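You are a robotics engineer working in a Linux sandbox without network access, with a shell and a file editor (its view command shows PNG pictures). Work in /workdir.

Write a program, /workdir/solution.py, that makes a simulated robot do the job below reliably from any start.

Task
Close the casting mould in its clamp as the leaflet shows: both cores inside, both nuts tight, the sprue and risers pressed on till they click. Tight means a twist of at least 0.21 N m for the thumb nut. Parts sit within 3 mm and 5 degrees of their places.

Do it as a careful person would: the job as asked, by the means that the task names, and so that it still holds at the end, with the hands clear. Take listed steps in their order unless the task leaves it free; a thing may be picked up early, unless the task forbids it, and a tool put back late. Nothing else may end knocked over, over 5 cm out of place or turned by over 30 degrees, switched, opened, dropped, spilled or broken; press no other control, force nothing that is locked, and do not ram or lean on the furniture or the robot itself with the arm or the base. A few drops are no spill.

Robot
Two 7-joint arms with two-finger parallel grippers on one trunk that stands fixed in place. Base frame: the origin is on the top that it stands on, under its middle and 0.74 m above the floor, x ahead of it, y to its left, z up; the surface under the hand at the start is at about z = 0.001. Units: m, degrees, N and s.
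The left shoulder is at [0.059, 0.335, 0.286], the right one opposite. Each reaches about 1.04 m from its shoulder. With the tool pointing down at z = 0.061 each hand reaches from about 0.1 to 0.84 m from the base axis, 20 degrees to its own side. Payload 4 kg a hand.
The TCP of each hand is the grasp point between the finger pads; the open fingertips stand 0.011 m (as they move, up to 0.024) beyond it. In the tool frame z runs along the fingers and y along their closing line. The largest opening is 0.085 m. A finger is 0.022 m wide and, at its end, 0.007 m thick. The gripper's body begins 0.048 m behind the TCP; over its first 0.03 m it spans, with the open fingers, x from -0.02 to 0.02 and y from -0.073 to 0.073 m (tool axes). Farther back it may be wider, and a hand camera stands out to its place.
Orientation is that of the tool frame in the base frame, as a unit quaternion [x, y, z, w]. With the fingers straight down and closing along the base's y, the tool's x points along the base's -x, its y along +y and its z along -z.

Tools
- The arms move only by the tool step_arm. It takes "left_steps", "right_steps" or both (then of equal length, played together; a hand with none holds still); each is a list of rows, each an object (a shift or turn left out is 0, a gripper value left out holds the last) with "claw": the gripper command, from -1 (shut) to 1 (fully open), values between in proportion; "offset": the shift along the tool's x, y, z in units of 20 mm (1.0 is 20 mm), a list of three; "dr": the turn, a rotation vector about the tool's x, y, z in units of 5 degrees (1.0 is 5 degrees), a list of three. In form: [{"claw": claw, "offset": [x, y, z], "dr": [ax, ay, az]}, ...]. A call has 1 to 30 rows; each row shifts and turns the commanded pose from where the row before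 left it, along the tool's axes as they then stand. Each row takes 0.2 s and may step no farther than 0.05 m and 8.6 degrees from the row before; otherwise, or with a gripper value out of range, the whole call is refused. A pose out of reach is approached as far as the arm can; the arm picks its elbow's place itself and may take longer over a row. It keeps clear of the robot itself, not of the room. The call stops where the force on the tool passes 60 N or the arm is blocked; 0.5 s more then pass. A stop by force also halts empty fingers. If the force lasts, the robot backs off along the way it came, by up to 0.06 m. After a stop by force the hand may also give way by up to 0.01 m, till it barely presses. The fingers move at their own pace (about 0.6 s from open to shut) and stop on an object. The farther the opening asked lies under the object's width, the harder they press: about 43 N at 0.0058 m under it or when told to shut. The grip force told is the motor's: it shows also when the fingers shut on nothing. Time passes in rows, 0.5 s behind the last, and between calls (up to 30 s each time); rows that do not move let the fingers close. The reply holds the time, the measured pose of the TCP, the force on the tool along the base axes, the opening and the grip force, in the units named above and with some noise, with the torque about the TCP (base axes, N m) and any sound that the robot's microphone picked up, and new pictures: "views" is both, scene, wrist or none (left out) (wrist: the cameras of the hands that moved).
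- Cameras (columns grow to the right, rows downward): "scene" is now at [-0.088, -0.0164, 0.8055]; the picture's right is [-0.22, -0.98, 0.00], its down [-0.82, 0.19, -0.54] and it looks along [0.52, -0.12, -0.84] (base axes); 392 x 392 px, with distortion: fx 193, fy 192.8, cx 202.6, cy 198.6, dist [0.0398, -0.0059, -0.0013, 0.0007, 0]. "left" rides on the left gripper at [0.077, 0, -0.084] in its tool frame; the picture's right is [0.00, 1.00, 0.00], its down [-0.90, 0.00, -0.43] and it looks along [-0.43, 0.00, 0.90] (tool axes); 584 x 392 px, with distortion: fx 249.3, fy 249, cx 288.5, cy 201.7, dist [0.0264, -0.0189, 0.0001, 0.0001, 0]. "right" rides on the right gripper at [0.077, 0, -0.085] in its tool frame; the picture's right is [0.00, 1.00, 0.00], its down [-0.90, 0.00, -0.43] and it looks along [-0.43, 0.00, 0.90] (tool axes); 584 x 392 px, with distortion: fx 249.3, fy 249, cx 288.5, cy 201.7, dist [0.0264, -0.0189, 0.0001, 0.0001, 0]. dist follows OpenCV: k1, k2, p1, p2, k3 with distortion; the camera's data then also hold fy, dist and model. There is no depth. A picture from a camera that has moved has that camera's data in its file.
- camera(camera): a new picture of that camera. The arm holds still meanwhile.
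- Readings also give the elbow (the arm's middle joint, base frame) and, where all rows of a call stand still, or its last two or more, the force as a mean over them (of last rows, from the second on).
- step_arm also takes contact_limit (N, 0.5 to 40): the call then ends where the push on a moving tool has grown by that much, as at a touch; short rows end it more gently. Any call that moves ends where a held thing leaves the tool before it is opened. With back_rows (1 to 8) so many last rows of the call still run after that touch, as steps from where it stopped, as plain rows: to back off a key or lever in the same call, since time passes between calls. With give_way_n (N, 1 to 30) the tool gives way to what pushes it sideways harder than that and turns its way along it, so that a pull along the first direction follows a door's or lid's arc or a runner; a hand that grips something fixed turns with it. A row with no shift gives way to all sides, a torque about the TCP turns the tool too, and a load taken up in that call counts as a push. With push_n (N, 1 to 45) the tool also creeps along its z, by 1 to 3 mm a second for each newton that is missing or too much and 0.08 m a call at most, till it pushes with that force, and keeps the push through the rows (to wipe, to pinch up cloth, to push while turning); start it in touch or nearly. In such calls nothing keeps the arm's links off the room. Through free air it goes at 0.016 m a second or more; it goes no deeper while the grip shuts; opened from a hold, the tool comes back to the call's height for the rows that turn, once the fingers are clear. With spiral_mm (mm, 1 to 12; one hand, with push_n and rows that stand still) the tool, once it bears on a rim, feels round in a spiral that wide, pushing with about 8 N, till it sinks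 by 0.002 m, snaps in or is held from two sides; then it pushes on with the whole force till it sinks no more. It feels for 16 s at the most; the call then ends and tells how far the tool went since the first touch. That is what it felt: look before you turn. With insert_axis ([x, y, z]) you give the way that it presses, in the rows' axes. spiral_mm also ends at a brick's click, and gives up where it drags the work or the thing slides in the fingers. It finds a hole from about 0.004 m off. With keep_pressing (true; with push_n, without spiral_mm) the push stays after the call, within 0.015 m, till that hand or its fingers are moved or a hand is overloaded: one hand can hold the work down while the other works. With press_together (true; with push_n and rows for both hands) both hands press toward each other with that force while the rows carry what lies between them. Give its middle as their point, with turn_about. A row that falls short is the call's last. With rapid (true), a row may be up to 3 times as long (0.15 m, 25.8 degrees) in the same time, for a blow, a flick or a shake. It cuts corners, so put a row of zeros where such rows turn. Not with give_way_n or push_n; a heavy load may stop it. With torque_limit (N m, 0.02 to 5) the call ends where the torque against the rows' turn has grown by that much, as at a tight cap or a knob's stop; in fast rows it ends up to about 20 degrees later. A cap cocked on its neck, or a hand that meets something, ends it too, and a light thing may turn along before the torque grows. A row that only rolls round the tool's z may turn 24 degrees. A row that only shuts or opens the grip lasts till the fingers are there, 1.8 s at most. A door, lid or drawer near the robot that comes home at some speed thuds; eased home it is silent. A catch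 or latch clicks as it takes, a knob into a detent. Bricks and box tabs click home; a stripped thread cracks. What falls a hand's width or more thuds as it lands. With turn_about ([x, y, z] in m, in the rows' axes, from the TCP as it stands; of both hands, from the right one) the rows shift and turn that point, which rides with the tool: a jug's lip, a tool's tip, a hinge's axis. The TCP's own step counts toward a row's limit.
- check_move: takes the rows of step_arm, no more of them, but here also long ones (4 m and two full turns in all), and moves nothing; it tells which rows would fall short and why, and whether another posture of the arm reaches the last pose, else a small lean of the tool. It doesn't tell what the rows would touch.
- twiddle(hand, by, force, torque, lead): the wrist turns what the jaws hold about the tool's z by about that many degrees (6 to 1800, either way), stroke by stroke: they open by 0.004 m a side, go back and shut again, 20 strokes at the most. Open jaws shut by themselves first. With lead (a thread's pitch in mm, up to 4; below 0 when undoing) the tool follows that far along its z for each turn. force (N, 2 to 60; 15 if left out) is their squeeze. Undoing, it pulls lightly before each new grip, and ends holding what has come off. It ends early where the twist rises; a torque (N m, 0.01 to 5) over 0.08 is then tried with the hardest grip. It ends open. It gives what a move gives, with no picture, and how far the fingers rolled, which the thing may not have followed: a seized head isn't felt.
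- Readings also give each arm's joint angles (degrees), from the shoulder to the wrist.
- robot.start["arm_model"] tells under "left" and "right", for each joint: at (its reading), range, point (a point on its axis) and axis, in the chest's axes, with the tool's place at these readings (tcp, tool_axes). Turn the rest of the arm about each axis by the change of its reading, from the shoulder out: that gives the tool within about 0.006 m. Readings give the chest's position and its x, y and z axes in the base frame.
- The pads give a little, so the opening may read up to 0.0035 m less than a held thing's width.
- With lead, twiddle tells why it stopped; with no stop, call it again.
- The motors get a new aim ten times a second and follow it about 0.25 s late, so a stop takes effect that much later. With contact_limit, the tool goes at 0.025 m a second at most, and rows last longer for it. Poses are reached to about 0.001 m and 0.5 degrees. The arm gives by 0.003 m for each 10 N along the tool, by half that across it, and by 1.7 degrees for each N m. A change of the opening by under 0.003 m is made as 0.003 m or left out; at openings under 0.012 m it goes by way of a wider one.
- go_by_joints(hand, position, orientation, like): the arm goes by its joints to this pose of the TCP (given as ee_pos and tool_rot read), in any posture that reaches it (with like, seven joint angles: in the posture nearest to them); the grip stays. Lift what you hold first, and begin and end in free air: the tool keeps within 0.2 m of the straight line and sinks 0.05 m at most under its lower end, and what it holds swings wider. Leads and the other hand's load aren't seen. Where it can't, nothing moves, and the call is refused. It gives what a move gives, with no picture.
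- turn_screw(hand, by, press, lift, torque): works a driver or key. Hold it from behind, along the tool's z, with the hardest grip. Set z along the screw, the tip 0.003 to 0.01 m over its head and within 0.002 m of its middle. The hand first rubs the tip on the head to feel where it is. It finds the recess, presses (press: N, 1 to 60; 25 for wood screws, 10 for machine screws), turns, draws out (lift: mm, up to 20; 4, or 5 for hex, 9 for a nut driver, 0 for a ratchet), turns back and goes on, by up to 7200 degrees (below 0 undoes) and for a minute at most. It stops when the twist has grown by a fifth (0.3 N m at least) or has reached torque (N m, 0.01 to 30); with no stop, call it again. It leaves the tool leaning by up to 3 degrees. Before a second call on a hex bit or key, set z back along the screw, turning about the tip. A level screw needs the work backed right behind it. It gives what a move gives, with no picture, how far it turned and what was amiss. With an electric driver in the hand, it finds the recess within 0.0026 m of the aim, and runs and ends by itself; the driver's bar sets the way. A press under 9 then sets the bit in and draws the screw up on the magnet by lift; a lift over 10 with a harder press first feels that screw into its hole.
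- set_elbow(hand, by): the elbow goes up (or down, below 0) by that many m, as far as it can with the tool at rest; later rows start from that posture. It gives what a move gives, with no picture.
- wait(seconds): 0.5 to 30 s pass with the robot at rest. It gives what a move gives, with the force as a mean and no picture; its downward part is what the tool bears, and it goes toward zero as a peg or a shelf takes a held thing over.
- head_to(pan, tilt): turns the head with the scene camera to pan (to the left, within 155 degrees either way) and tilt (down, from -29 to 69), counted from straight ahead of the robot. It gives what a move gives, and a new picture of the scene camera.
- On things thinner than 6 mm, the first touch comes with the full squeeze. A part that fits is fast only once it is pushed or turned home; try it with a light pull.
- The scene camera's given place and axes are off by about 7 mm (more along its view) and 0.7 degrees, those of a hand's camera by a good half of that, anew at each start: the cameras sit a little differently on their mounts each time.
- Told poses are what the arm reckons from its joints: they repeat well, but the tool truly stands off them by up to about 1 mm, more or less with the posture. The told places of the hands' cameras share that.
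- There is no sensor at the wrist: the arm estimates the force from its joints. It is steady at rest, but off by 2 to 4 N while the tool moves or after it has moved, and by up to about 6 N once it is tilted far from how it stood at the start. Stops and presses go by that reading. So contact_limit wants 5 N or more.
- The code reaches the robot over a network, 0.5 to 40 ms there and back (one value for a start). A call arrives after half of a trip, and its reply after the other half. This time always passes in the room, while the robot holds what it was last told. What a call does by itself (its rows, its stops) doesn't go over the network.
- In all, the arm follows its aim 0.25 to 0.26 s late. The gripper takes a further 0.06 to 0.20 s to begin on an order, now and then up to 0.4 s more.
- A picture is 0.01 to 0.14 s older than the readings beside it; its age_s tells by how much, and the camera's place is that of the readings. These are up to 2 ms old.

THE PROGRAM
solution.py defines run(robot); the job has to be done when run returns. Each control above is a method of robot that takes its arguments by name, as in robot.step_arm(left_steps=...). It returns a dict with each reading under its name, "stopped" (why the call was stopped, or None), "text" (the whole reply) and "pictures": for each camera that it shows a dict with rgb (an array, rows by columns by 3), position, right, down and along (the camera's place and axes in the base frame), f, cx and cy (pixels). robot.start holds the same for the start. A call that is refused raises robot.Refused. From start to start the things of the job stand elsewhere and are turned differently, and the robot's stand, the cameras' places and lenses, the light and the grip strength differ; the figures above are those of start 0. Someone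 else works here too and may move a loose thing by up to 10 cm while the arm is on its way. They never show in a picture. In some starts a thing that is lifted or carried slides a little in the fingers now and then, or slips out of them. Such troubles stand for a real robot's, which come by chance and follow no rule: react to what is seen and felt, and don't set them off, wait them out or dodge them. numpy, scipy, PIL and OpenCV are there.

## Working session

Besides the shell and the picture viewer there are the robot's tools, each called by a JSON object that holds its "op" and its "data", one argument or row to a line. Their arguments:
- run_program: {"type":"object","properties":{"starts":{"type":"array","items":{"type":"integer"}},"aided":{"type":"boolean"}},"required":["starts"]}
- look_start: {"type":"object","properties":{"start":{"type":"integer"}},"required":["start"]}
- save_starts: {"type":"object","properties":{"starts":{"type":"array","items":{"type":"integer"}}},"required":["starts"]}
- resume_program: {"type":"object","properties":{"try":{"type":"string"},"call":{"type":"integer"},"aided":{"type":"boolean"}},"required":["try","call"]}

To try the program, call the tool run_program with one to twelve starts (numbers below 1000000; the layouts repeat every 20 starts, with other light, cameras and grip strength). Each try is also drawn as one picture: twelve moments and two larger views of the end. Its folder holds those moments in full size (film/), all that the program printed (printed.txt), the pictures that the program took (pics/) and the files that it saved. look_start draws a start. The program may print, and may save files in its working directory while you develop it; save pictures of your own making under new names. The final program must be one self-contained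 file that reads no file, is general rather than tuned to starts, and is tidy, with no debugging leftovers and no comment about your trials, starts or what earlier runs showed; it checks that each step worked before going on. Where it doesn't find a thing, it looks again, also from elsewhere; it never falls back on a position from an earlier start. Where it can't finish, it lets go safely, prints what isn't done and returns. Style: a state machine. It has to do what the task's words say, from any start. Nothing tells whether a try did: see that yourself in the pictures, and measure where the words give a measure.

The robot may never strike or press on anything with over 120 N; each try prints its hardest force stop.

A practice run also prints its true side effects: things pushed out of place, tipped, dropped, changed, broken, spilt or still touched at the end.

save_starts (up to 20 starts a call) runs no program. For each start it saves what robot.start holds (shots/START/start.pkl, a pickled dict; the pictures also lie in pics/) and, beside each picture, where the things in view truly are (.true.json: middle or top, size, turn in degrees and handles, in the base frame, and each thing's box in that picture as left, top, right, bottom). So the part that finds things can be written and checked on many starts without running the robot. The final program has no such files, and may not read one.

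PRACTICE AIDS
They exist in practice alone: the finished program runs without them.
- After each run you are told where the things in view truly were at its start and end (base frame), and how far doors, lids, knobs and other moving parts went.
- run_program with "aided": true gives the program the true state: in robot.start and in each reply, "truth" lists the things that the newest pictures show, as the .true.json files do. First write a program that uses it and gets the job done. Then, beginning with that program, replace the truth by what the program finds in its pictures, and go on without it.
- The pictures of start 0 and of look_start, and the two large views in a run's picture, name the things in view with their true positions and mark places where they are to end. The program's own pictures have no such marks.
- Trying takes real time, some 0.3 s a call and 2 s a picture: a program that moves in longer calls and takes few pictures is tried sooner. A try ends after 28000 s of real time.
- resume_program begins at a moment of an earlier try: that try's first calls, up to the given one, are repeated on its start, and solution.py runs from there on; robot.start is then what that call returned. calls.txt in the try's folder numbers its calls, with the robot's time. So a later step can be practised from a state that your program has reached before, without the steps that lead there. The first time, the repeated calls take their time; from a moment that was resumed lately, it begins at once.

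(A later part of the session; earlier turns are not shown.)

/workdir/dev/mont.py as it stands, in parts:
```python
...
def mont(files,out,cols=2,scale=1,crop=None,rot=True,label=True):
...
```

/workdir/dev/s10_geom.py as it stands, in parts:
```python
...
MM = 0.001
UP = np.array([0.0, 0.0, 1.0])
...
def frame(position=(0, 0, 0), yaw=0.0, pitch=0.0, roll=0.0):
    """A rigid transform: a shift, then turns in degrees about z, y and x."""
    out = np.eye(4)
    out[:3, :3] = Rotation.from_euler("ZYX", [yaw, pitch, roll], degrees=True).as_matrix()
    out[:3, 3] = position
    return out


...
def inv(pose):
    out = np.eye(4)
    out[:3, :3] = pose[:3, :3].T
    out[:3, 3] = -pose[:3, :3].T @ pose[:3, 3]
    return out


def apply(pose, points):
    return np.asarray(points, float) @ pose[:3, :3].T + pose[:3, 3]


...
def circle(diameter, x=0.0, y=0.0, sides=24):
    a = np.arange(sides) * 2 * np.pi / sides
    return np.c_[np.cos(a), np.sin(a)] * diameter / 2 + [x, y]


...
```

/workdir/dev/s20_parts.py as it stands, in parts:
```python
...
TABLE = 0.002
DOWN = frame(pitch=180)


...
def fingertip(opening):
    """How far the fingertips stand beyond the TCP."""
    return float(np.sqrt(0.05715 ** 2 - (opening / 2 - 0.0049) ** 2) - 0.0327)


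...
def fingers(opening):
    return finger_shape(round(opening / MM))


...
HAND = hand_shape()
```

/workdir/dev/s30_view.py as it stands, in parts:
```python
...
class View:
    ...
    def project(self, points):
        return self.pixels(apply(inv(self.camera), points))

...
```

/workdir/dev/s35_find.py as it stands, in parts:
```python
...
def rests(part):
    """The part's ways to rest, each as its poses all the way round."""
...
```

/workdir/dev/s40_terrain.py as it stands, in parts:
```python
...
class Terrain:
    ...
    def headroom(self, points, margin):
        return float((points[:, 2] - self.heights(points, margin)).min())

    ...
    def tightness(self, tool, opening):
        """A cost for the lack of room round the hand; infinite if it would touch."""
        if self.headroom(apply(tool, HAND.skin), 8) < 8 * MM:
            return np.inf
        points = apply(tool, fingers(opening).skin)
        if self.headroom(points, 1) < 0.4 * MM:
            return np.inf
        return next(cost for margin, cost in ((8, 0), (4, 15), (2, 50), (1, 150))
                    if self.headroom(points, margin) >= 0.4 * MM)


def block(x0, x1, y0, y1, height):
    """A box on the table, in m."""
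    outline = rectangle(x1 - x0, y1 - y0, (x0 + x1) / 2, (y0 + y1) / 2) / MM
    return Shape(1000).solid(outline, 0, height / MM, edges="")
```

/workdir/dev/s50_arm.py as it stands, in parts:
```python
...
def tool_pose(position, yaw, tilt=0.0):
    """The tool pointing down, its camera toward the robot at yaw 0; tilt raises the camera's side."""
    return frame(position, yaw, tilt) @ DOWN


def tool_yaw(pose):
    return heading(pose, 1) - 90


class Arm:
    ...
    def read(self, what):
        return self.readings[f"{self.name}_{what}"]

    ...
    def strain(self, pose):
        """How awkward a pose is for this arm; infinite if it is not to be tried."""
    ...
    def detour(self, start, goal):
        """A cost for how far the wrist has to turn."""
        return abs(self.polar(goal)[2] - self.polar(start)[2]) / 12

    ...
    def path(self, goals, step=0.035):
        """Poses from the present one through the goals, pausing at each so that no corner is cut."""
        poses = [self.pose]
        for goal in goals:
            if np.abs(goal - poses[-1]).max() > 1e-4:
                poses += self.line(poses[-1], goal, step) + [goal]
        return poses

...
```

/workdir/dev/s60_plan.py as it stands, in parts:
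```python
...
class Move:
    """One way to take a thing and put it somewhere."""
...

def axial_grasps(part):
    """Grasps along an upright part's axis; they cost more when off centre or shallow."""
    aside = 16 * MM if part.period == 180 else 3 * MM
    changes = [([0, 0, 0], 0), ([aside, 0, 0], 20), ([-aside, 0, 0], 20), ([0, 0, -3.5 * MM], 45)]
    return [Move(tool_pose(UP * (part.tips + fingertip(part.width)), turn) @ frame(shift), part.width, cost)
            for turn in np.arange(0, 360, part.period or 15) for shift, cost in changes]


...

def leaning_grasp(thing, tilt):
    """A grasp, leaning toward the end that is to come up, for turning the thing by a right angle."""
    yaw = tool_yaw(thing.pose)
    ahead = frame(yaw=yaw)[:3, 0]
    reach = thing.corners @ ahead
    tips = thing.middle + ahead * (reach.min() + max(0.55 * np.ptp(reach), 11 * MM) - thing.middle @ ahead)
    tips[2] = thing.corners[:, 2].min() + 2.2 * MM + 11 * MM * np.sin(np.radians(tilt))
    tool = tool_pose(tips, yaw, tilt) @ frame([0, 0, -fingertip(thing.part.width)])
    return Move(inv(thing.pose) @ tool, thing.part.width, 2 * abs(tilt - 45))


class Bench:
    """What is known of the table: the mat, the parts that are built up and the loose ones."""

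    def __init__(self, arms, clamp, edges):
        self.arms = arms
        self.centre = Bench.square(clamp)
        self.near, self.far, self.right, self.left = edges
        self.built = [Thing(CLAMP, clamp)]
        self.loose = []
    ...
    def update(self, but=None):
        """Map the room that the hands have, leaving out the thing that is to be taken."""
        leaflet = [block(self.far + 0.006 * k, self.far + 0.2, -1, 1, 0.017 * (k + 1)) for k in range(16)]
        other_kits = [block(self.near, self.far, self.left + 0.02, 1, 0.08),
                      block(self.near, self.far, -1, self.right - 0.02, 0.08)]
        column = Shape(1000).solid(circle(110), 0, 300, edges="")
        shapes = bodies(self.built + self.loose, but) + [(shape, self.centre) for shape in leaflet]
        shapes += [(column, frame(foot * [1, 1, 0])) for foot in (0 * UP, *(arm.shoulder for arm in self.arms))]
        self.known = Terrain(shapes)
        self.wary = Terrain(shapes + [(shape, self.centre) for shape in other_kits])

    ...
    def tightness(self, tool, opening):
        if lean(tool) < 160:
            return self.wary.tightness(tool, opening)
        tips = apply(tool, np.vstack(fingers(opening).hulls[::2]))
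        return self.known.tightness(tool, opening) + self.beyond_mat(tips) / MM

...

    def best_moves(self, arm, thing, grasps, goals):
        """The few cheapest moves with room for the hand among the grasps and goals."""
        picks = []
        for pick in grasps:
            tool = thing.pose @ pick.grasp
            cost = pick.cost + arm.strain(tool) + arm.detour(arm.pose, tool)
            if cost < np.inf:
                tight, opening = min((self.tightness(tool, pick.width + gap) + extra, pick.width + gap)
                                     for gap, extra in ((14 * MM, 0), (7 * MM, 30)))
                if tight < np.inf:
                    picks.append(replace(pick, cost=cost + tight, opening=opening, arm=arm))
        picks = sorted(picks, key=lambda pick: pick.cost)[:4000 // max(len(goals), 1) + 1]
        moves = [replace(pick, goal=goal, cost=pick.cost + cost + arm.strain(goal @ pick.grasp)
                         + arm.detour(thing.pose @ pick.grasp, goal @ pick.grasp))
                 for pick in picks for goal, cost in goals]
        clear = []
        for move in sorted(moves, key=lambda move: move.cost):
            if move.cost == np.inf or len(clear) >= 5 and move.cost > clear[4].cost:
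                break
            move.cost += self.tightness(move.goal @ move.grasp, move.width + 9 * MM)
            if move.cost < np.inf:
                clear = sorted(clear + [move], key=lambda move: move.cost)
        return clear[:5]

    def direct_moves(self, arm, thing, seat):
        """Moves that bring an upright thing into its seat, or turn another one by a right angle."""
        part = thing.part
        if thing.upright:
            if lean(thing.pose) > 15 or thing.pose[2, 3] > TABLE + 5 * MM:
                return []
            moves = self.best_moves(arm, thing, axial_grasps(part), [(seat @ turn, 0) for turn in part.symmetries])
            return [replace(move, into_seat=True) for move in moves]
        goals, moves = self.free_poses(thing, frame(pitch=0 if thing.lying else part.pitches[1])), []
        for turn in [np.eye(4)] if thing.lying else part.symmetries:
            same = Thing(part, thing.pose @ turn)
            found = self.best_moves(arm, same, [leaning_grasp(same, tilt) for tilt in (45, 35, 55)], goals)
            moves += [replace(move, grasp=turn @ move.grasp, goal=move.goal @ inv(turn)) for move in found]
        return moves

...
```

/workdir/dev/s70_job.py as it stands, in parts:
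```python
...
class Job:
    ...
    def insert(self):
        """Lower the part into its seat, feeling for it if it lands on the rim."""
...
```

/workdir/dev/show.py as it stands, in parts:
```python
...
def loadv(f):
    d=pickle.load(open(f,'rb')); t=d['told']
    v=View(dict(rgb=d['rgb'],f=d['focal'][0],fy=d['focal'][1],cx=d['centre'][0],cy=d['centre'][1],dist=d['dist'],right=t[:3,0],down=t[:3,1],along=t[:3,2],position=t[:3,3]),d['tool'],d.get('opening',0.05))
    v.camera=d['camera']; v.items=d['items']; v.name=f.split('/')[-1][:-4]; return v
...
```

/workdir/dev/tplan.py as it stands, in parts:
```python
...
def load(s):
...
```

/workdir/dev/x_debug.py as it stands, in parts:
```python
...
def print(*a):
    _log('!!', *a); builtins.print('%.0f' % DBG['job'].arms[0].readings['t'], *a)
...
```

View /workdir/a.png

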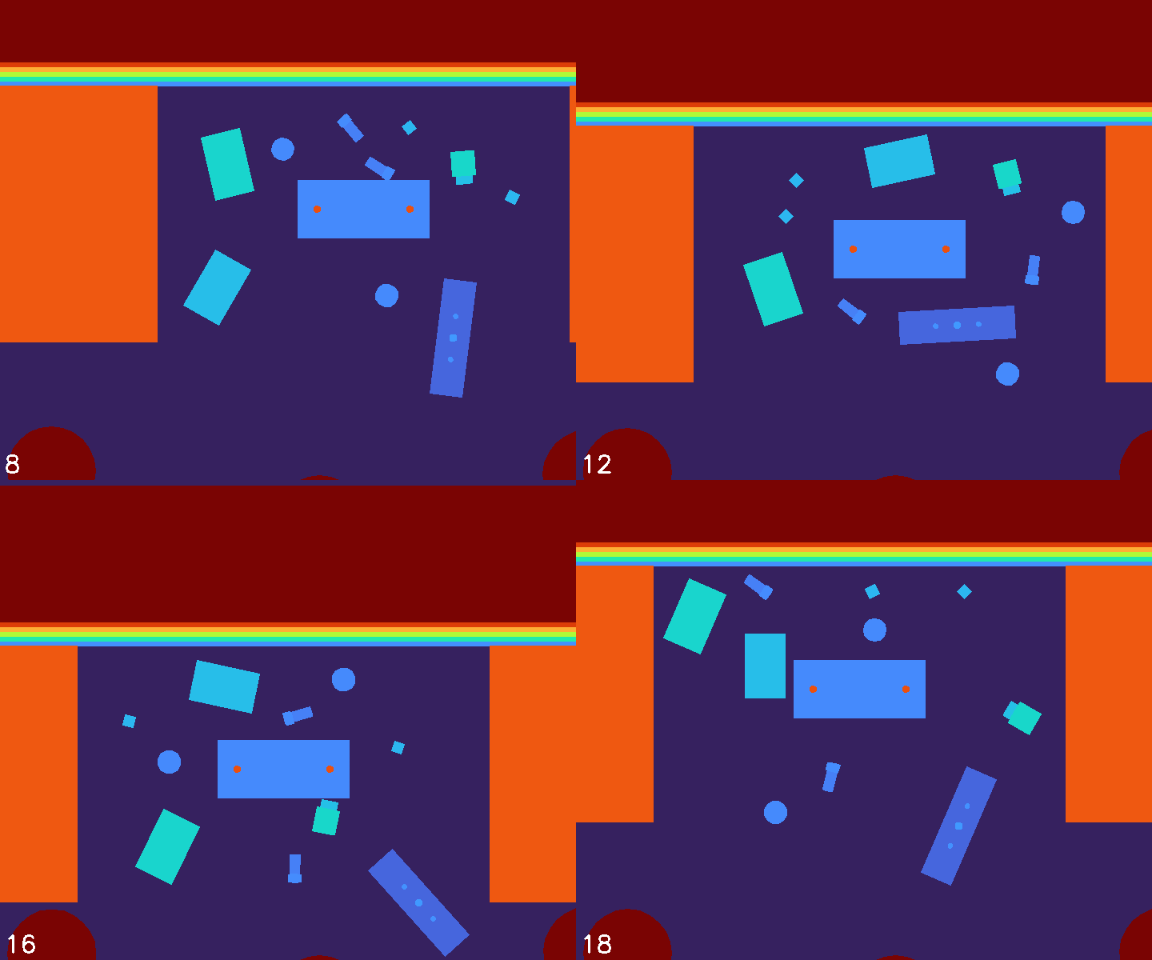

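```bash
cd /workdir && python3 - <<'E'
import json
for s in (0,2,8,12):
    for t in json.load(open(f'shots/{s}/pics/000_scene.true.json'))['things']:
        if 'leaflet' in t['name']: print(s,t)
E
cd runs/016_start2; python3 - <<'E'
import sys,glob
sys.path.insert(0,'/workdir/dev')
from show import *
fs=[glob.glob(f'v{k}_*')[0] for k in ('001','043','007','018')]
ims=[]
for f in fs:
    v=loadv(f); im=v.rgb[:,:,::-1].copy()
    for dx,z,c in ((154,2,(0,255,255)),(200,0,(0,0,255)),(220,0,(255,0,255)),(240,0,(255,0,0))):
        for p in v.project(np.array([[0.338+dx*MM,y,z*MM] for y in np.arange(-0.3,0.3,0.01)])): cv2.circle(im,tuple(np.round(p).astype(int)),1,c,-1)
    ims.append(cv2.rotate(im,cv2.ROTATE_180))
mont(ims,'/workdir/a.png',2,rot=False)
E
```

```text
0 {'name': 'mould leaflet', 'centre': [0.592, -0.005, 0.133], 'size': [0.42, 0.193, 0.265], 'yaw': -90.0, 'tilt': 0, 'foot_top_z': [0.0, 0.265], 'box': [115, 119, 216, 196]}
2 {'name': 'mould leaflet', 'centre': [0.596, -0.009, 0.133], 'size': [0.42, 0.193, 0.265], 'yaw': -91.0, 'tilt': 0, 'foot_top_z': [0.0, 0.265], 'box': [118, 78, 225, 158]}
8 {'name': 'mould leaflet', 'centre': [0.647, -0.011, 0.133], 'size': [0.42, 0.193, 0.265], 'yaw': -89.0, 'tilt': 0, 'foot_top_z': [0.0, 0.265], 'box': [175, 98, 265, 162]}
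12 {'name': 'mould leaflet', 'centre': [0.598, -0.007, 0.133], 'size': [0.42, 0.193, 0.265], 'yaw': -90.0, 'tilt': 0, 'foot_top_z': [0.0, 0.265], 'box': [174, 115, 253, 174]}
```

```bash
cd /workdir/runs/016_start2; python3 - <<'E'
import sys,glob,pickle
sys.path.insert(0,'/workdir/dev')
import cv2,numpy as np
from mont import mont
D=[pickle.load(open(f,'rb')) for f in sorted(glob.glob('v*_l.pkl'))]
D=[d for d in D if d['camera'][0,2]>0.25 and d['tool'][2,3]>0.06][:25]
print(len(D))
sift=cv2.SIFT_create(); F=[sift.detectAndCompute(cv2.cvtColor(d['rgb'],cv2.COLOR_RGB2GRAY),None) for d in D]
def ray(d,p):
    K=np.array([[d['focal'][0],0,d['centre'][0]],[0,d['focal'][1],d['centre'][1]],[0,0,1]])
    u=cv2.undistortPoints(np.array([[p]],float),K,d['dist'])[0,0]; r=d['camera'][:3,:3]@np.r_[u,1]; return r/np.linalg.norm(r)
P=[]
for i in range(len(D)):
  for j in range(i):
    a,b=D[i]['camera'][:3,3],D[j]['camera'][:3,3]
    if np.linalg.norm(a-b)<0.06: continue
    for m,n in cv2.BFMatcher().knnMatch(F[i][1],F[j][1],k=2):
        if m.distance<0.7*n.distance:
            r,s=ray(D[i],F[i][0][m.queryIdx].pt),ray(D[j],F[j][0][m.trainIdx].pt)
            t,res,_,_=np.linalg.lstsq(np.c_[r,-s],b-a,rcond=None)
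            if len(res) and res[0]<1e-6 and t.min()>0.05 and r@s<0.97: P.append(a+t[0]*r)
P=np.array(P); P=P[(P[:,0]>0.485)&(np.abs(P[:,1])<0.2)&(P[:,0]<0.75)]
for z in np.arange(-0.01,0.27,0.02):
    q=P[(P[:,2]>z)&(P[:,2]<z+0.02)]
    if len(q): print('%.3f n%d'%(np.median(q[:,2]),len(q)),np.percentile(q[:,0],[10,50,90]).round(3))
mont([cv2.rotate(d['rgb'][:,:,::-1].copy(),cv2.ROTATE_180) for d in D[:2]],'/workdir/a.png',2,rot=False)
E
```

```text
5
0.022 n8 [0.505 0.507 0.511]
0.035 n18 [0.516 0.518 0.525]
0.055 n19 [0.527 0.529 0.533]
0.083 n5 [0.541 0.543 0.545]
```

View /workdir/a.png

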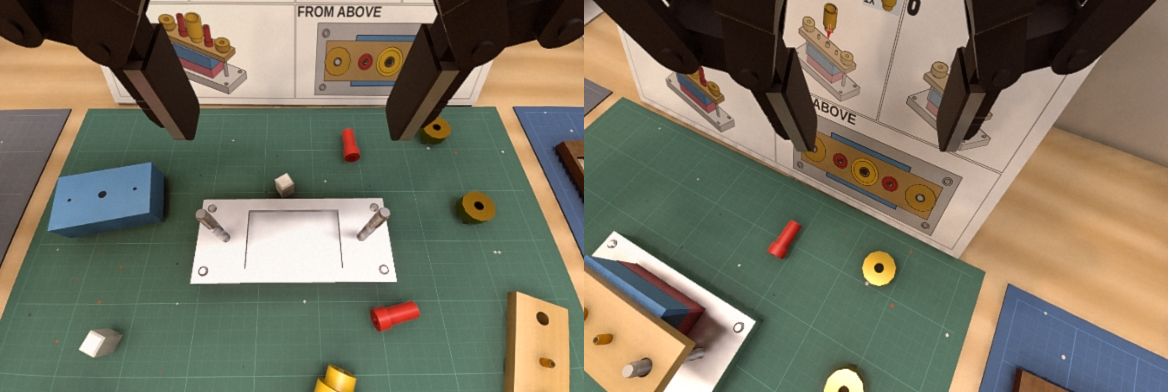

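```bash
cd /workdir/dev && cat > ed.py <<'E'
def sub(f,a,b,n=1):
    s=open(f).read(); assert s.count(a)>=1,(f,a); open(f,'w').write(s.replace(a,b,n))
def between(f,a,b,new):
    s=open(f).read(); i=s.index(a); j=s.index(b,i) if b else len(s); open(f,'w').write(s[:i]+new+s[j:])
E
python3 - <<'E'
from ed import *
sub('s60_plan.py','leaflet = [block(self.far + 0.006 * k, self.far + 0.2, -1, 1, 0.017 * (k + 1)) for k in range(16)]','leaflet = [block(self.far + 0.005 * k, self.far + 0.2, -1, 1, 0.01 * (k + 1)) for k in range(27)]')
between('s60_plan.py','def axial_grasps','def leaning_grasp','''def asides(part):
    """How far a grasp may lie off the part's middle, each with its cost."""
    near, far = (16 * MM, 28 * MM) if part.period == 180 else (3 * MM, 6 * MM)
    return [(0, 0), (near, 20), (-near, 20), (far, 50), (-far, 50)]


def axial_grasps(part):
    """Grasps along an upright part's axis; they cost more when off centre or shallow."""
    top = UP * (part.tips + fingertip(part.width))
    return [Move(tool_pose(top + UP * higher, turn) @ frame([aside, 0, 0]), part.width, cost + 13 * higher / MM)
            for turn in np.arange(0, 360, part.period or 15) for aside, cost in asides(part)
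            for higher in (0, 3.5 * MM)]


def any_grasps(thing):
    """Grasps from above or aslant, across the thing or end to end, however it rests."""
    part, skin, grasps = thing.part, apply(thing.pose, thing.part.shape.skin), []
    waist, low, high = apply(thing.pose, UP * 0.63 * part.height), skin[:, 2].min(), skin[:, 2].max()
    turns = np.arange(0, 360, 90 if thing.lying or part.period >= 90 else 30)
    for turn, tilt, roll in product(turns, (0, 20, -20, 35, -35), (0, 15, -15)):
        if roll and (part.period or not thing.lying or turn % 180):
            continue
        sunk = np.sin(np.radians(np.abs([tilt, roll]))) @ [11 * MM, part.width / 2 + 8 * MM]
        for higher, (aside, cost) in product((0, 10 * MM), asides(part)):
            height = max(low + 1.8 * MM + sunk, high - 20 * MM) + higher
            tool = frame([*waist[:2], height], tool_yaw(thing.pose) + turn, tilt, roll) @ DOWN @ frame([aside, 0, 0])
            x, y, z = apply(inv(tool), skin).T
            within, deep = (np.abs(x) < 11 * MM) & (z < 2 * MM), z < -4 * MM
            if (within & deep).any() and np.ptp(y[within & deep]) > 0.8 * part.width and np.ptp(y[within]) < 0.081:
                width = np.ptp(y[within])
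                tool = tool @ frame([0, y[within].min() + width / 2, -fingertip(width)])
                cost += 2 * abs(tilt) + 4 * abs(roll) + 4 * higher / MM + 25 * (width > part.width + 2 * MM)
                grasps.append(Move(inv(thing.pose) @ tool, width, cost))
    return grasps


''')
between('s60_plan.py','    def best_moves(','    def direct_moves','''    def best_moves(self, arm, thing, grasps, goals):
        """The few cheapest moves with room for the hand among the grasps and goals."""
        def at_thing(move):
            tight, move.opening = min((self.tightness(thing.pose @ move.grasp, opening) + extra, opening)
                                      for opening, extra in ((min(move.width + 14 * MM, WIDE), 0),
                                                             (min(move.width + 7 * MM, WIDE), 30)))
            return tight

        def at_goal(move):
            return self.tightness(move.goal @ move.grasp, min(move.width + 9 * MM, WIDE))

        def effort(start, goal):
            return arm.strain(goal) + arm.detour(start, goal)

        picks = [replace(pick, arm=arm, cost=pick.cost + effort(arm.pose, thing.pose @ pick.grasp)) for pick in grasps]
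        picks = cheapest(picks, at_thing, 4000 // max(len(goals), 1) + 1)
        moves = [replace(pick, goal=goal, cost=pick.cost + cost + effort(thing.pose @ pick.grasp, goal @ pick.grasp))
                 for pick in picks for goal, cost in goals]
        return cheapest(moves, at_goal, 5)

''')
sub('s60_plan.py','class Bench:','''def cheapest(moves, surcharge, count):
    """So many of the moves, once a surcharge that is slow to work out has been added to their costs."""
    kept = []
    for move in sorted(moves, key=lambda move: move.cost):
        if move.cost == np.inf or len(kept) == count and move.cost > kept[-1].cost:
            break
        move.cost += surcharge(move)
        if move.cost < np.inf:
            kept = sorted(kept + [move], key=lambda move: move.cost)[:count]
    return kept


class Bench:''')
sub('s20_parts.py','DOWN = frame(pitch=180)\n','WIDE = 0.085  # the largest opening of the jaws\nDOWN = frame(pitch=180)\n')
between('s40_terrain.py','        if self.headroom(apply(tool, HAND','\n\ndef block','''        hand, points = apply(tool, HAND.skin), apply(tool, fingers(opening).skin)
        if self.headroom(hand, 4) < 4 * MM or self.headroom(points, 1) < 0.4 * MM:
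            return np.inf
        return 60 * (self.headroom(hand, 8) < 8 * MM) + next(
            cost for margin, cost in ((8, 0), (4, 15), (2, 50), (1, 150)) if self.headroom(points, margin) >= 0.4 * MM)
''')
E
export OMP_NUM_THREADS=1 OPENBLAS_NUM_THREADS=1; (python3 tplan.py 0 1 2 3 4 5 6 7 8 9 > /tmp/p1.txt 2>&1 &  python3 tplan.py 10 11 12 13 14 15 16 17 18 19 > /tmp/p2.txt 2>&1; wait); cat /tmp/p1.txt /tmp/p2.txt
```

```text
0 lo rS:30 |co rS:64 |co rS:79 |up rS:27 |cl rS:26 |th lS:29 |th lS:8 |sp lR29/20:167 lU:47 lS:18 |ri lR13/0:184 lU:48 lS:37 |ri lR13/0:181 lU:48 lS:36 cpu 6
1 lo rS:116 |co rS:38 |co |up rS:43 |cl lS:53 |th rS:51 |th rS:41 |sp rR29/0:186 lU:40 lS:35 |ri lR13/0:177 lU:51 lS:33 |ri lR13/0:150 lU:51 lS:27 cpu 6
2 lo rS:65 |co rS:90 |co rS:42 |up rS:18 |cl lS:42 |th lS:14 |th lS:40 |sp lR29/0:172 lU:47 lS:18 |ri lR35/0:202 lU:48 lS:37 |ri lR35/0:194 lU:48 lS:36 cpu 6
3 lo rS:35 |co rS:81 |co rS:25 |up rS:14 |cl rS:24 |th lS:40 |th lS:9 |sp lR29/0:161 lU:47 lS:18 |ri lR35/0:201 lU:48 lS:37 |ri lR35/20:377 rU:53 rS:42 cpu 5
4 lo rS:55 |co rS:33 |co rS:29 |up rS:65 |cl rS:44 |th rS:32 |th rS:18 |sp rR29/0:223 lU:41 lS:22 |ri lR13/0:130 lU:50 rS:57 |ri rR35/0:234 rU:62 rS:37 cpu 5
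5 lo rS:37 |co rS:10 |co rS:39 |up lS:6 |cl lS:35 |th lS:3 |th lS:4 |sp lU:57 lS:12 |ri lR13/0:166 lU:46 lS:28 |ri lR35/0:178 lU:39 lS:27 cpu 5
6 lo rS:35 |co rS:19 |co rS:28 |up rS:19 |cl lS:37 |th rS:45 |th rS:8 |sp rR29/0:189 rU:47 rS:14 |ri rR13/0:215 lU:60 lS:30 |ri rR13/0:214 lU:56 lS:35 cpu 6
7 lo rS:16 |co rS:11 |co |up rS:82 |cl lS:59 |th lS:9 |th rS:12 |sp lU:92 lS:11 |ri lR13/0:196 lU:49 lS:28 |ri lR13/0:217 lU:49 lS:33 cpu 5
8 lo rS:35 |co rS:12 |co rS:25 |up rS:15 |cl lS:45 |th lS:4 |th lS:16 |sp rR29/0:163 lU:45 lS:6 |ri rR13/0:135 rU:36 rS:30 |ri NONE(439,-75) cpu 5
9 lo rS:36 |co rS:22 |co rS:26 |up lS:8 |cl lS:30 |th lS:17 |th lS:6 |sp rU:116 rS:4 |ri lU:49 lS:41 |ri lR13/0:150 lU:40 lS:28 cpu 5
10 lo rS:48 |co rS:19 |co rS:26 |up rS:38 |cl lS:57 |th lS:24 |th lS:15 |sp lR40/0:242 rU:43 rS:17 |ri rR13/0:172 rU:45 rS:29 |ri rR13/0:187 rU:45 rS:30 cpu 6
11 lo rS:31 |co rS:9 |co rS:49 |up rS:86 |cl lS:46 |th lS:14 |th lS:5 |sp lR29/0:135 lU:37 lS:12 |ri lR13/0:191 lU:39 lS:28 |ri lR13/0:141 lU:39 lS:28 cpu 6
12 lo rS:81 |co rS:12 |co rS:28 |up rS:26 |cl rS:16 |th lS:32 |th lS:29 |sp lR29/0:168 lU:47 lS:17 |ri rR35/0:226 rU:58 rS:41 |ri rR13/0:174 lU:44 lS:36 cpu 6
13 lo rS:37 |co rS:16 |co rS:25 |up rS:39 |cl rS:32 |th lS:60 |th lS:17 |sp rR29/0:165 lU:42 lS:17 |ri rR13/0:190 rU:58 rS:41 |ri rR13/0:206 rU:68 rS:41 cpu 6
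14 lo rS:23 |co rS:25 |co rS:35 |up rS:34 |cl lS:82 |th lS:22 |th lS:44 |sp lR40/0:214 lU:45 lS:10 |ri lR13/0:206 lU:49 lS:28 |ri cpu 4
15 lo rS:87 |co rS:15 |co rS:38 |up rS:37 |cl rS:32 |th rS:26 |th rS:6 |sp rR29/0:184 rU:63 rS:12 |ri lR13/0:199 lU:54 rS:46 |ri lR13/0:200 lU:54 rS:43 cpu 5
16 lo rS:32 |co rS:19 |co rS:55 |up rS:60 |cl lS:52 |th lS:26 |th lS:23 |sp lR29/0:157 lU:45 lS:22 |ri lR13/0:203 lU:50 rS:57 |ri rR13/15:277 rU:62 rS:36 cpu 5
17 lo rS:55 |co rS:14 |co rS:46 |up rS:46 |cl rS:64 |th rS:12 |th rS:8 |sp rR29/0:175 lU:37 lS:22 |ri lR13/0:161 lU:49 lS:44 |ri lR35/0:237 lU:49 lS:43 cpu 6
18 lo rS:72 |co rS:38 |co rS:59 |up lS:23 |cl lS:33 |th rS:26 |th rS:5 |sp rR29/0:166 lU:34 lS:12 |ri lR13/0:195 lU:39 lS:28 |ri lR13/15:303 lU:46 lS:27 cpu 6
19 lo rS:42 |co rS:26 |co |up rS:50 |cl rS:38 |th rS:5 |th rS:11 |sp lU:68 lS:15 |ri lR13/0:163 lU:39 lS:30 |ri lR35/0:202 lU:39 lS:29 cpu 6
```

```bash
cd /workdir; ls; ls dev; wc -l dev/*.py; cat dev/build.sh; cat dev/s0*.py dev/s10*.py
```

```text
a.png
b.png
bak
dev
dev_old
m1.png
m2.png
pics
runs
shots
solution.py
start0
tab.py
ba.py
ba_left.pkl
ba_right.pkl
build.sh
col.py
ed.py
lib0.py
lib1.py
meas.py
meas2.py
mont.py
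s10_geom.py
s20_parts.py
s30_view.py
s35_find.py
s40_terrain.py
s50_arm.py
s60_plan.py
s70_job.py
show.py
st012.pkl
tfind.py
theld.py
tmap.py
tplan.py
x_base.py
x_data.py
x_debug.py
x_nut.py
x_phys.py
x_tip.py
    80 dev/ba.py
    34 dev/col.py
     4 dev/ed.py
    44 dev/lib0.py
     7 dev/lib1.py
    76 dev/meas.py
    19 dev/meas2.py
    23 dev/mont.py
   158 dev/s10_geom.py
   120 dev/s20_parts.py
   121 dev/s30_view.py
   233 dev/s35_find.py
    47 dev/s40_terrain.py
   160 dev/s50_arm.py
   205 dev/s60_plan.py
   488 dev/s70_job.py
    28 dev/show.py
    25 dev/tfind.py
    18 dev/theld.py
     9 dev/tmap.py
    45 dev/tplan.py
    98 dev/x_base.py
    24 dev/x_data.py
    89 dev/x_debug.py
    42 dev/x_nut.py
   130 dev/x_phys.py
   106 dev/x_tip.py
  2433 total
#!/bin/bash
# usage: build.sh final | dev [state.pkl]
cd /workdir/dev
cat s[0-9]*.py > ../solution.py
if [ "$1" != final ]; then cat x_debug.py >> ../solution.py; [ -n "$2" ] && echo "RESUME = '$2'" >> ../solution.py; fi
cd ..; python3 -c "import solution" && wc -l solution.py
from copy import copy
from dataclasses import dataclass, replace
from functools import lru_cache
from itertools import product

import cv2
import numpy as np
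from scipy.spatial.transform import Rotation

MM = 0.001
UP = np.array([0.0, 0.0, 1.0])


# ---------------------------------------------------------------- geometry

def frame(position=(0, 0, 0), yaw=0.0, pitch=0.0, roll=0.0):
    """A rigid transform: a shift, then turns in degrees about z, y and x."""
    out = np.eye(4)
    out[:3, :3] = Rotation.from_euler("ZYX", [yaw, pitch, roll], degrees=True).as_matrix()
    out[:3, 3] = position
    return out


def nudge(x):
    """The transform for a shift (m) and a rotation vector (degrees)."""
    out = np.eye(4)
    out[:3, :3] = cv2.Rodrigues(np.radians(np.asarray(x[3:6], float)))[0]
    out[:3, 3] = x[:3]
    return out


def inv(pose):
    out = np.eye(4)
    out[:3, :3] = pose[:3, :3].T
    out[:3, 3] = -pose[:3, :3].T @ pose[:3, 3]
    return out


def apply(pose, points):
    return np.asarray(points, float) @ pose[:3, :3].T + pose[:3, 3]


def shifted(pose, shift):
    """The pose moved along the base axes."""
    out = pose.copy()
    out[:3, 3] += shift
    return out


def unit(v):
    return v / np.maximum(np.linalg.norm(v, axis=-1, keepdims=True), 1e-12)


def turn_between(a, b):
    """Rotation vector in degrees, in a's axes, that turns pose a into pose b."""
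    return Rotation.from_matrix(a[:3, :3].T @ b[:3, :3]).as_rotvec(degrees=True)


def heading(pose, axis=0):
    return float(np.degrees(np.arctan2(pose[1, axis], pose[0, axis])))


def lean(pose):
    """Angle in degrees between the pose's z and the vertical."""
    return float(np.degrees(np.arccos(np.clip(pose[2, 2], -1, 1))))


def wrap(angle, period=360.0):
    return (angle + period / 2) % period - period / 2


def rectangle(length, width, x=0.0, y=0.0):
    return np.array([[1, 1], [-1, 1], [-1, -1], [1, -1]]) * [length / 2, width / 2] + [x, y]


def circle(diameter, x=0.0, y=0.0, sides=24):
    a = np.arange(sides) * 2 * np.pi / sides
    return np.c_[np.cos(a), np.sin(a)] * diameter / 2 + [x, y]


class Shape:
    """A part as convex solids and sampled edges. It is built in mm and kept in m."""

    def __init__(self, spacing=2.0):
        self.spacing = spacing
        self.samples = np.zeros((0, 13))  # point, tangent, both face normals, outline only
        self.solids = []
        self.hulls = []                   # the corners of each solid
        self.skin = np.zeros((0, 3))      # points all over the solids

    def _edge(self, a, b, normal_a, normal_b, outline_only=False):
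        length = np.linalg.norm(b - a)
        margin = min(0.8 / length, 0.25) if length > 2 * self.spacing else 0.0
        count = max(1, int(length / self.spacing + 0.37))
        along = margin + (1 - 2 * margin) * (np.arange(count) + 0.5) / count
        rest = np.r_[unit(b - a), normal_a, normal_b, outline_only]
        rows = np.c_[(a + along[:, None] * (b - a)) * MM, np.tile(rest, (count, 1))]
        self.samples = np.vstack([self.samples, rows])

    def solid(self, outline, z0, z1, top=None, edges="foot side top"):
        """A prism over the outline, or a frustum if the top outline differs."""
        low = np.c_[outline, np.full(len(outline), z0)]
        high = np.c_[outline if top is None else top, np.full(len(outline), z1)]
        normals = unit(np.cross(np.roll(low, -1, 0) - low, high - low))
        for i, normal in enumerate(normals):
            j = (i + 1) % len(low)
            if "foot" in edges:
                self._edge(low[i], low[j], normal, -UP)
            if "top" in edges:
                self._edge(high[i], high[j], normal, UP)
            if "side" in edges:
                self._edge(low[i], high[i], normal, normals[i - 1], len(low) > 4)
        offsets = np.r_[(normals * low).sum(1), z1, -z0] * MM
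        self.solids.append((np.vstack([normals, UP, -UP]), offsets))
        self.hulls.append(np.vstack([low, high]) * MM)
        step = 2.5 * self.spacing
        for a, b in ((low, high), (low, low * 0 + low.mean(0)), (high, high * 0 + high.mean(0))):
            for ring in np.linspace(a, b, int(np.linalg.norm(b - a, axis=1).max() / step) + 2):
                count = int(np.linalg.norm(ring - np.roll(ring, 1, 0), axis=1).max() / step) + 1
                points = np.linspace(ring, np.roll(ring, 1, 0), count, endpoint=False)
                self.skin = np.vstack([self.skin, points.reshape(-1, 3) * MM])
        return self

    def rim(self, outline, z, facing=1):
        """The edge of an opening or a mark in a level face."""
        points = np.c_[outline, np.full(len(outline), z)]
        for a, b in zip(points, np.roll(points, -1, 0)):
            self._edge(a, b, facing * UP, facing * UP)
        return self

    def narrowed(self, factor):
        """The shape as it looks when squeezed along its y."""
        shape = copy(self)
        shape.samples = self.samples * np.r_[1, factor, np.ones(11)]
        shape.solids = [(normals / [1, factor, 1], offsets) for normals, offsets in self.solids]
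        return shape

    def hides(self, points, eye, margin=-0.2 * MM):
        """Which points the shape covers when seen from the eye (all in its own frame)."""
        hidden = np.zeros(len(points), bool)
        for normals, offsets in self.solids:
            start = points @ normals.T - offsets - margin
            end = eye @ normals.T - offsets - margin
            cross = start / np.where(np.abs(start - end) < 1e-12, 1e-12, start - end)
            enter = np.where(start > end, cross, 0).max(1).clip(0)
            leave = np.where(start > end, 1, cross).min(1).clip(None, 1)
            hidden |= enter < leave
        return hidden

    def seen_from(self, eye):
        """Indices of the edge samples that show from the eye."""
        points = self.samples[:, :3]
        sight = unit(eye - points)
        front_a = (self.samples[:, 6:9] * sight).sum(1) > 0
        front_b = (self.samples[:, 9:12] * sight).sum(1) > 0
        shown = np.where(self.samples[:, 12] > 0, front_a != front_b, front_a | front_b)
        index = np.flatnonzero(shown)
        return index[~self.hides(points[index], eye)]cat: 'dev/s0*.py': No such file or directory
```

```bash
cd /workdir; cat dev/s20*.py dev/s30*.py
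```

```text
# ---------------------------------------------------------------- the kit (sizes in mm)

TABLE = 0.002
WIDE = 0.085  # the largest opening of the jaws
DOWN = frame(pitch=180)


@dataclass(eq=False)
class Part:
    name: str
    shape: Shape
    colour: str
    height: float
    width: float = 0.0   # between the jaws
    tips: float = 0.0    # height of the fingertips over the part's foot in a grip from above
    period: float = 180  # it looks the same after this turn about its z; 0 if it is round
    pitches: tuple = (0,)  # the ways it may rest: upright, on its side, upside down
    soft: bool = False

    @property
    def girth(self):
        return max(self.width, 0.6 * self.height)

    @property
    def symmetries(self):
        return [frame(yaw=yaw) for yaw in np.arange(0, 360, self.period or 15)]


def clamp_part():
    shape = Shape().solid(rectangle(164.3, 72.3), 0, 16, edges="top").rim(rectangle(81, 51), 16)
    for x in (1, -1):
        shape.solid(circle(7.7, 58 * x), 16, 81.3, edges="side top")
        for y in (1, -1):
            shape.rim(circle(8, 73 * x, 27 * y, sides=12), 16.5)
    return Part("clamp", shape, "white", 16 * MM, 72 * MM)


def lower_part():
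    shape = Shape().solid(rectangle(80, 50), 0, 24).rim(rectangle(45.8, 33.8), 24)
    for x in (1, -1):
        for y in (1, -1):
            shape.rim(rectangle(10.2, 10.2, 31.5 * x, 15 * y), 24)
    return Part("lower mould half", shape, "pink", 24 * MM, 50 * MM, 9 * MM, soft=True)


def core_part():
    shape = Shape(1.2).solid(rectangle(11, 11), 0, 1, top=rectangle(13, 13), edges="")
    shape.solid(rectangle(13, 13), 1, 22)
    shape.solid(rectangle(13, 13), 22, 23, top=rectangle(11, 11), edges="")
    return Part("core", shape, "white", 23 * MM, 13 * MM, 13.5 * MM, 90, (0, 90))


def upper_part():
    shape = Shape().solid(rectangle(72, 39), 0, 4.5, edges="").solid(rectangle(80, 50), 4.5, 28.5)
    shape.rim(circle(6.6), 28.5).rim(circle(3.1, 27, sides=8), 28.5).rim(circle(3.1, -27, sides=8), 28.5)
    return Part("upper mould half", shape, "blue", 28.5 * MM, 50 * MM, 11 * MM, soft=True)


def bar_part():
    shape = Shape().solid(rectangle(144, 40), 0, 10).solid(circle(8.8), 10, 18)
    for x in (1, -1):
        shape.rim(circle(9.5, 58 * x), 10).solid(circle(5.9, 27 * x, sides=12), 10, 16.8)
    return Part("clamp bar", shape, "tan", 10 * MM, 40 * MM, 2.5 * MM)


def nut_part():
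    knob = circle(29, sides=12) @ frame(yaw=15)[:2, :2]
    shape = Shape(1.5).solid(circle(16), 0, 5, edges="foot side").solid(knob, 5, 16)
    shape.rim(circle(8.1), 16).rim(circle(8.1), 0, facing=-1)
    return Part("thumb nut", shape, "brass", 16 * MM, 28 * MM, 7.5 * MM, 30, (0, 90, 180))


def sprue_part():
    shape = Shape(1.5).solid(circle(20), 0, 10, edges="foot side").solid(circle(29), 10, 40)
    return Part("sprue", shape.rim(circle(23), 40), "yellow", 40 * MM, 29 * MM, 18 * MM, 0, (0, 90, 180))


def riser_part():
    shape = Shape(1.2).solid(circle(15.8), 0, 9).solid(circle(12.5), 9, 34, edges="side top")
    shape.rim(circle(6.2, sides=12), 34).rim(circle(6.2, sides=12), 0, facing=-1)
    return Part("riser", shape, "red", 34 * MM, 12.5 * MM, 18.5 * MM, 0, (0, 93.8, 180))


CLAMP, LOWER, CORE, UPPER = clamp_part(), lower_part(), core_part(), upper_part()
BAR, NUT, SPRUE, RISER = bar_part(), nut_part(), sprue_part(), riser_part()
PLATE = Shape().solid(rectangle(164.3, 72.3), 0, 16, edges="top")


def fingertip(opening):
    """How far the fingertips stand beyond the TCP."""
    return float(np.sqrt(0.05715 ** 2 - (opening / 2 - 0.0049) ** 2) - 0.0327)


@lru_cache(maxsize=None)
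def finger_shape(opening_mm):
    """Both fingers with their links, in the tool frame."""
    shape = Shape(1.5)
    half, tip = opening_mm / 2, fingertip(opening_mm * MM) / MM
    for side in (1, -1):
        shape.solid(rectangle(22, 16, 0, side * (half + 8)), tip - 38, tip,
                    top=rectangle(22, 7.5, 0, side * (half + 3.75)), edges="")
        shape.solid(rectangle(40, 62, 0, side * 41), -70, tip - 36,
                    top=rectangle(38, 29, 0, side * (half + 15.5)), edges="")
    return shape


def fingers(opening):
    return finger_shape(round(opening / MM))


def hand_shape():
    """The wrist, the gripper's body and the cameras, in the tool frame."""
    shape = Shape(4.0).solid(circle(98, sides=8), -350, -78, edges="")
    shape.solid(rectangle(68, 28, 68), -115, -79, edges="").solid(rectangle(30, 40, -44), -115, -78, edges="")
    return shape.solid(rectangle(52, 96, 60), -170, -133, edges="")


HAND = hand_shape()


# ---------------------------------------------------------------- pictures and edge fitting

class View:
    """A picture from a hand's camera, which rides on the tool at the mount, or else where it is told to."""

    def __init__(self, picture, tool, opening, mount=None):
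        self.rgb = np.asarray(picture["rgb"])
        self.smooth = cv2.GaussianBlur(self.rgb.astype(np.float32), (0, 0), 0.7)
        self.focal = np.array([picture["f"], picture.get("fy", picture["f"])])
        self.centre = np.array([picture["cx"], picture["cy"]])
        self.dist = np.array(picture.get("dist", np.zeros(5)), float)
        if mount is None:
            u, _, v = np.linalg.svd(np.c_[picture["right"], picture["down"], picture["along"]])
            told = frame(picture["position"])
            told[:3, :3] = u @ v
            mount = inv(tool) @ told
        self.tool, self.mount, self.camera = tool, mount, tool @ mount
        self.covers = [(fingers(opening), tool)]

    @property
    def eye(self):
        return self.camera[:3, 3]

    def pixels(self, local):
        """Pixels of points given in the camera's frame."""
        depth = np.maximum(local[..., 2], 1e-3)
        x, y = (local[..., 0] / depth).clip(-2, 2), (local[..., 1] / depth).clip(-2, 2)
        k1, k2, p1, p2, k3 = self.dist
        r2 = x * x + y * y
        radial = 1 + r2 * (k1 + r2 * (k2 + r2 * k3))
        bent = np.stack([x * radial + 2 * p1 * x * y + p2 * (r2 + 2 * x * x),
                         y * radial + p1 * (r2 + 2 * y * y) + 2 * p2 * x * y], -1)
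        return bent * self.focal + self.centre

    def project(self, points):
        return self.pixels(apply(inv(self.camera), points))

    def inside(self, pixels, border=6):
        size = np.array(self.rgb.shape[1::-1])
        return ((pixels >= border) & (pixels <= size - 1 - border)).all(-1)

    def shows(self, points, covers=()):
        """Which points lie in the picture and behind neither the fingers nor the covers."""
        local = apply(inv(self.camera), points)
        shown = self.inside(self.pixels(local)) & (local[:, 2] > 0.02)
        for shape, pose in [*self.covers, *covers]:
            back = inv(pose)
            shown &= ~shape.hides(apply(back, points), apply(back, self.eye), 0.8 * MM)
        return shown

    def colours(self, pixels):
        """The picture sampled at an array of pixels; black outside it."""
        flat = np.resize(pixels.astype(np.float32), (pixels.size // 2000 + 1, 1000, 2))
        found = cv2.remap(self.smooth, flat, None, cv2.INTER_LINEAR).reshape(-1, 3)
        return found[:pixels.size // 2].reshape(*pixels.shape[:-1], 3)

    def edges_near(self, pixels, normals, reach):
        """For each pixel, the offset along its normal of the likeliest edge, and its strength."""
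        offsets = np.arange(-reach - 1.5, reach + 1.6, 0.5)
        lines = pixels[:, None] + offsets[:, None] * normals[:, None]
        sideways = (normals[:, ::-1] * [1, -1])[:, None]
        profile = sum(self.colours(lines + k * sideways) for k in (-1, 0, 1)) / 3
        slope = np.linalg.norm(profile[:, 2:] - profile[:, :-2], axis=2)
        before, here, after = slope[:, :-2], slope[:, 1:-1], slope[:, 2:]
        peaks = np.where((here >= before) & (here > after), here, 0)
        best = np.argmax(np.sqrt(peaks) * np.exp(-0.5 * (offsets[2:-2] / reach) ** 2), axis=1)
        a, b, c = (part[np.arange(len(best)), best] for part in (before, here, after))
        fine = 0.25 * (a - c) / np.minimum(a - 2 * b + c, -1e-6)
        return offsets[2:-2][best] + fine.clip(-0.25, 0.25), peaks[np.arange(len(best)), best]


class Sighting:
    """The edges that one view shows of one shape near an assumed pose."""

    def __init__(self, view, shape, pose, camera, covers, reach):
        local = inv(camera) @ pose
        index = shape.seen_from(inv(local)[:3, 3])
        index = index[view.shows(apply(view.camera @ local, shape.samples[index, :3]), covers)]
        points, tangents = shape.samples[index, :3], shape.samples[index, 3:6]
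        pixels = view.pixels(apply(local, points))
        along = view.pixels(apply(local, points + tangents * MM)) - pixels
        self.view, self.index = view, index
        self.normals = unit(along[:, ::-1] * [1, -1])
        self.found, self.weights = pixels, np.zeros(len(index))
        if len(index):
            offsets, strength = view.edges_near(pixels, self.normals, reach)
            self.found = pixels + offsets[:, None] * self.normals
            self.weights = np.clip((strength - 2) / 10, 0, 1)

    def misses(self, shape, pose, camera):
        pixels = self.view.pixels(apply(inv(camera) @ pose, shape.samples[self.index, :3]))
        return ((pixels - self.found) * self.normals).sum(1)


def fit(model, spread, reaches=(5, 3, 2, 1.5), covers=()):
    """Adjust parameters, from zero, until the model's edges lie on the pictured ones.

    model(x) lists (view, shape, pose, camera); spread is how far each parameter may be off.
    Returns the parameters and the share of the expected edges that were met.
    """
    spread = np.array(spread, float)
    x, support = np.zeros(len(spread)), 0.0
    for reach in reaches:
        sightings = [Sighting(*item, covers, reach) for item in model(x * spread)]
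        weights = np.concatenate([s.weights for s in sightings])
        if len(weights) < 8:
            return x * spread, 0.0

        def misses(at):
            return np.concatenate([s.misses(*item[1:]) for s, item in zip(sightings, model(at * spread))])

        miss = misses(x)
        slopes = np.array([(misses(x + step) - miss) / 1e-3 for step in np.eye(len(x)) * 1e-3]).T
        for scale in np.array([0.8, 0.5, 0.3, 0.3]) * reach:
            trust = weights / (1 + (miss / scale) ** 2) ** 2
            step = -np.linalg.solve(slopes.T * trust @ slopes + np.eye(len(x)), slopes.T @ (trust * miss) + x)
            x, miss = x + step, miss + slopes @ step
        support = float(np.mean(np.minimum(2 * weights, 1) * (np.abs(miss) < 1)))
    return x * spread, support
```

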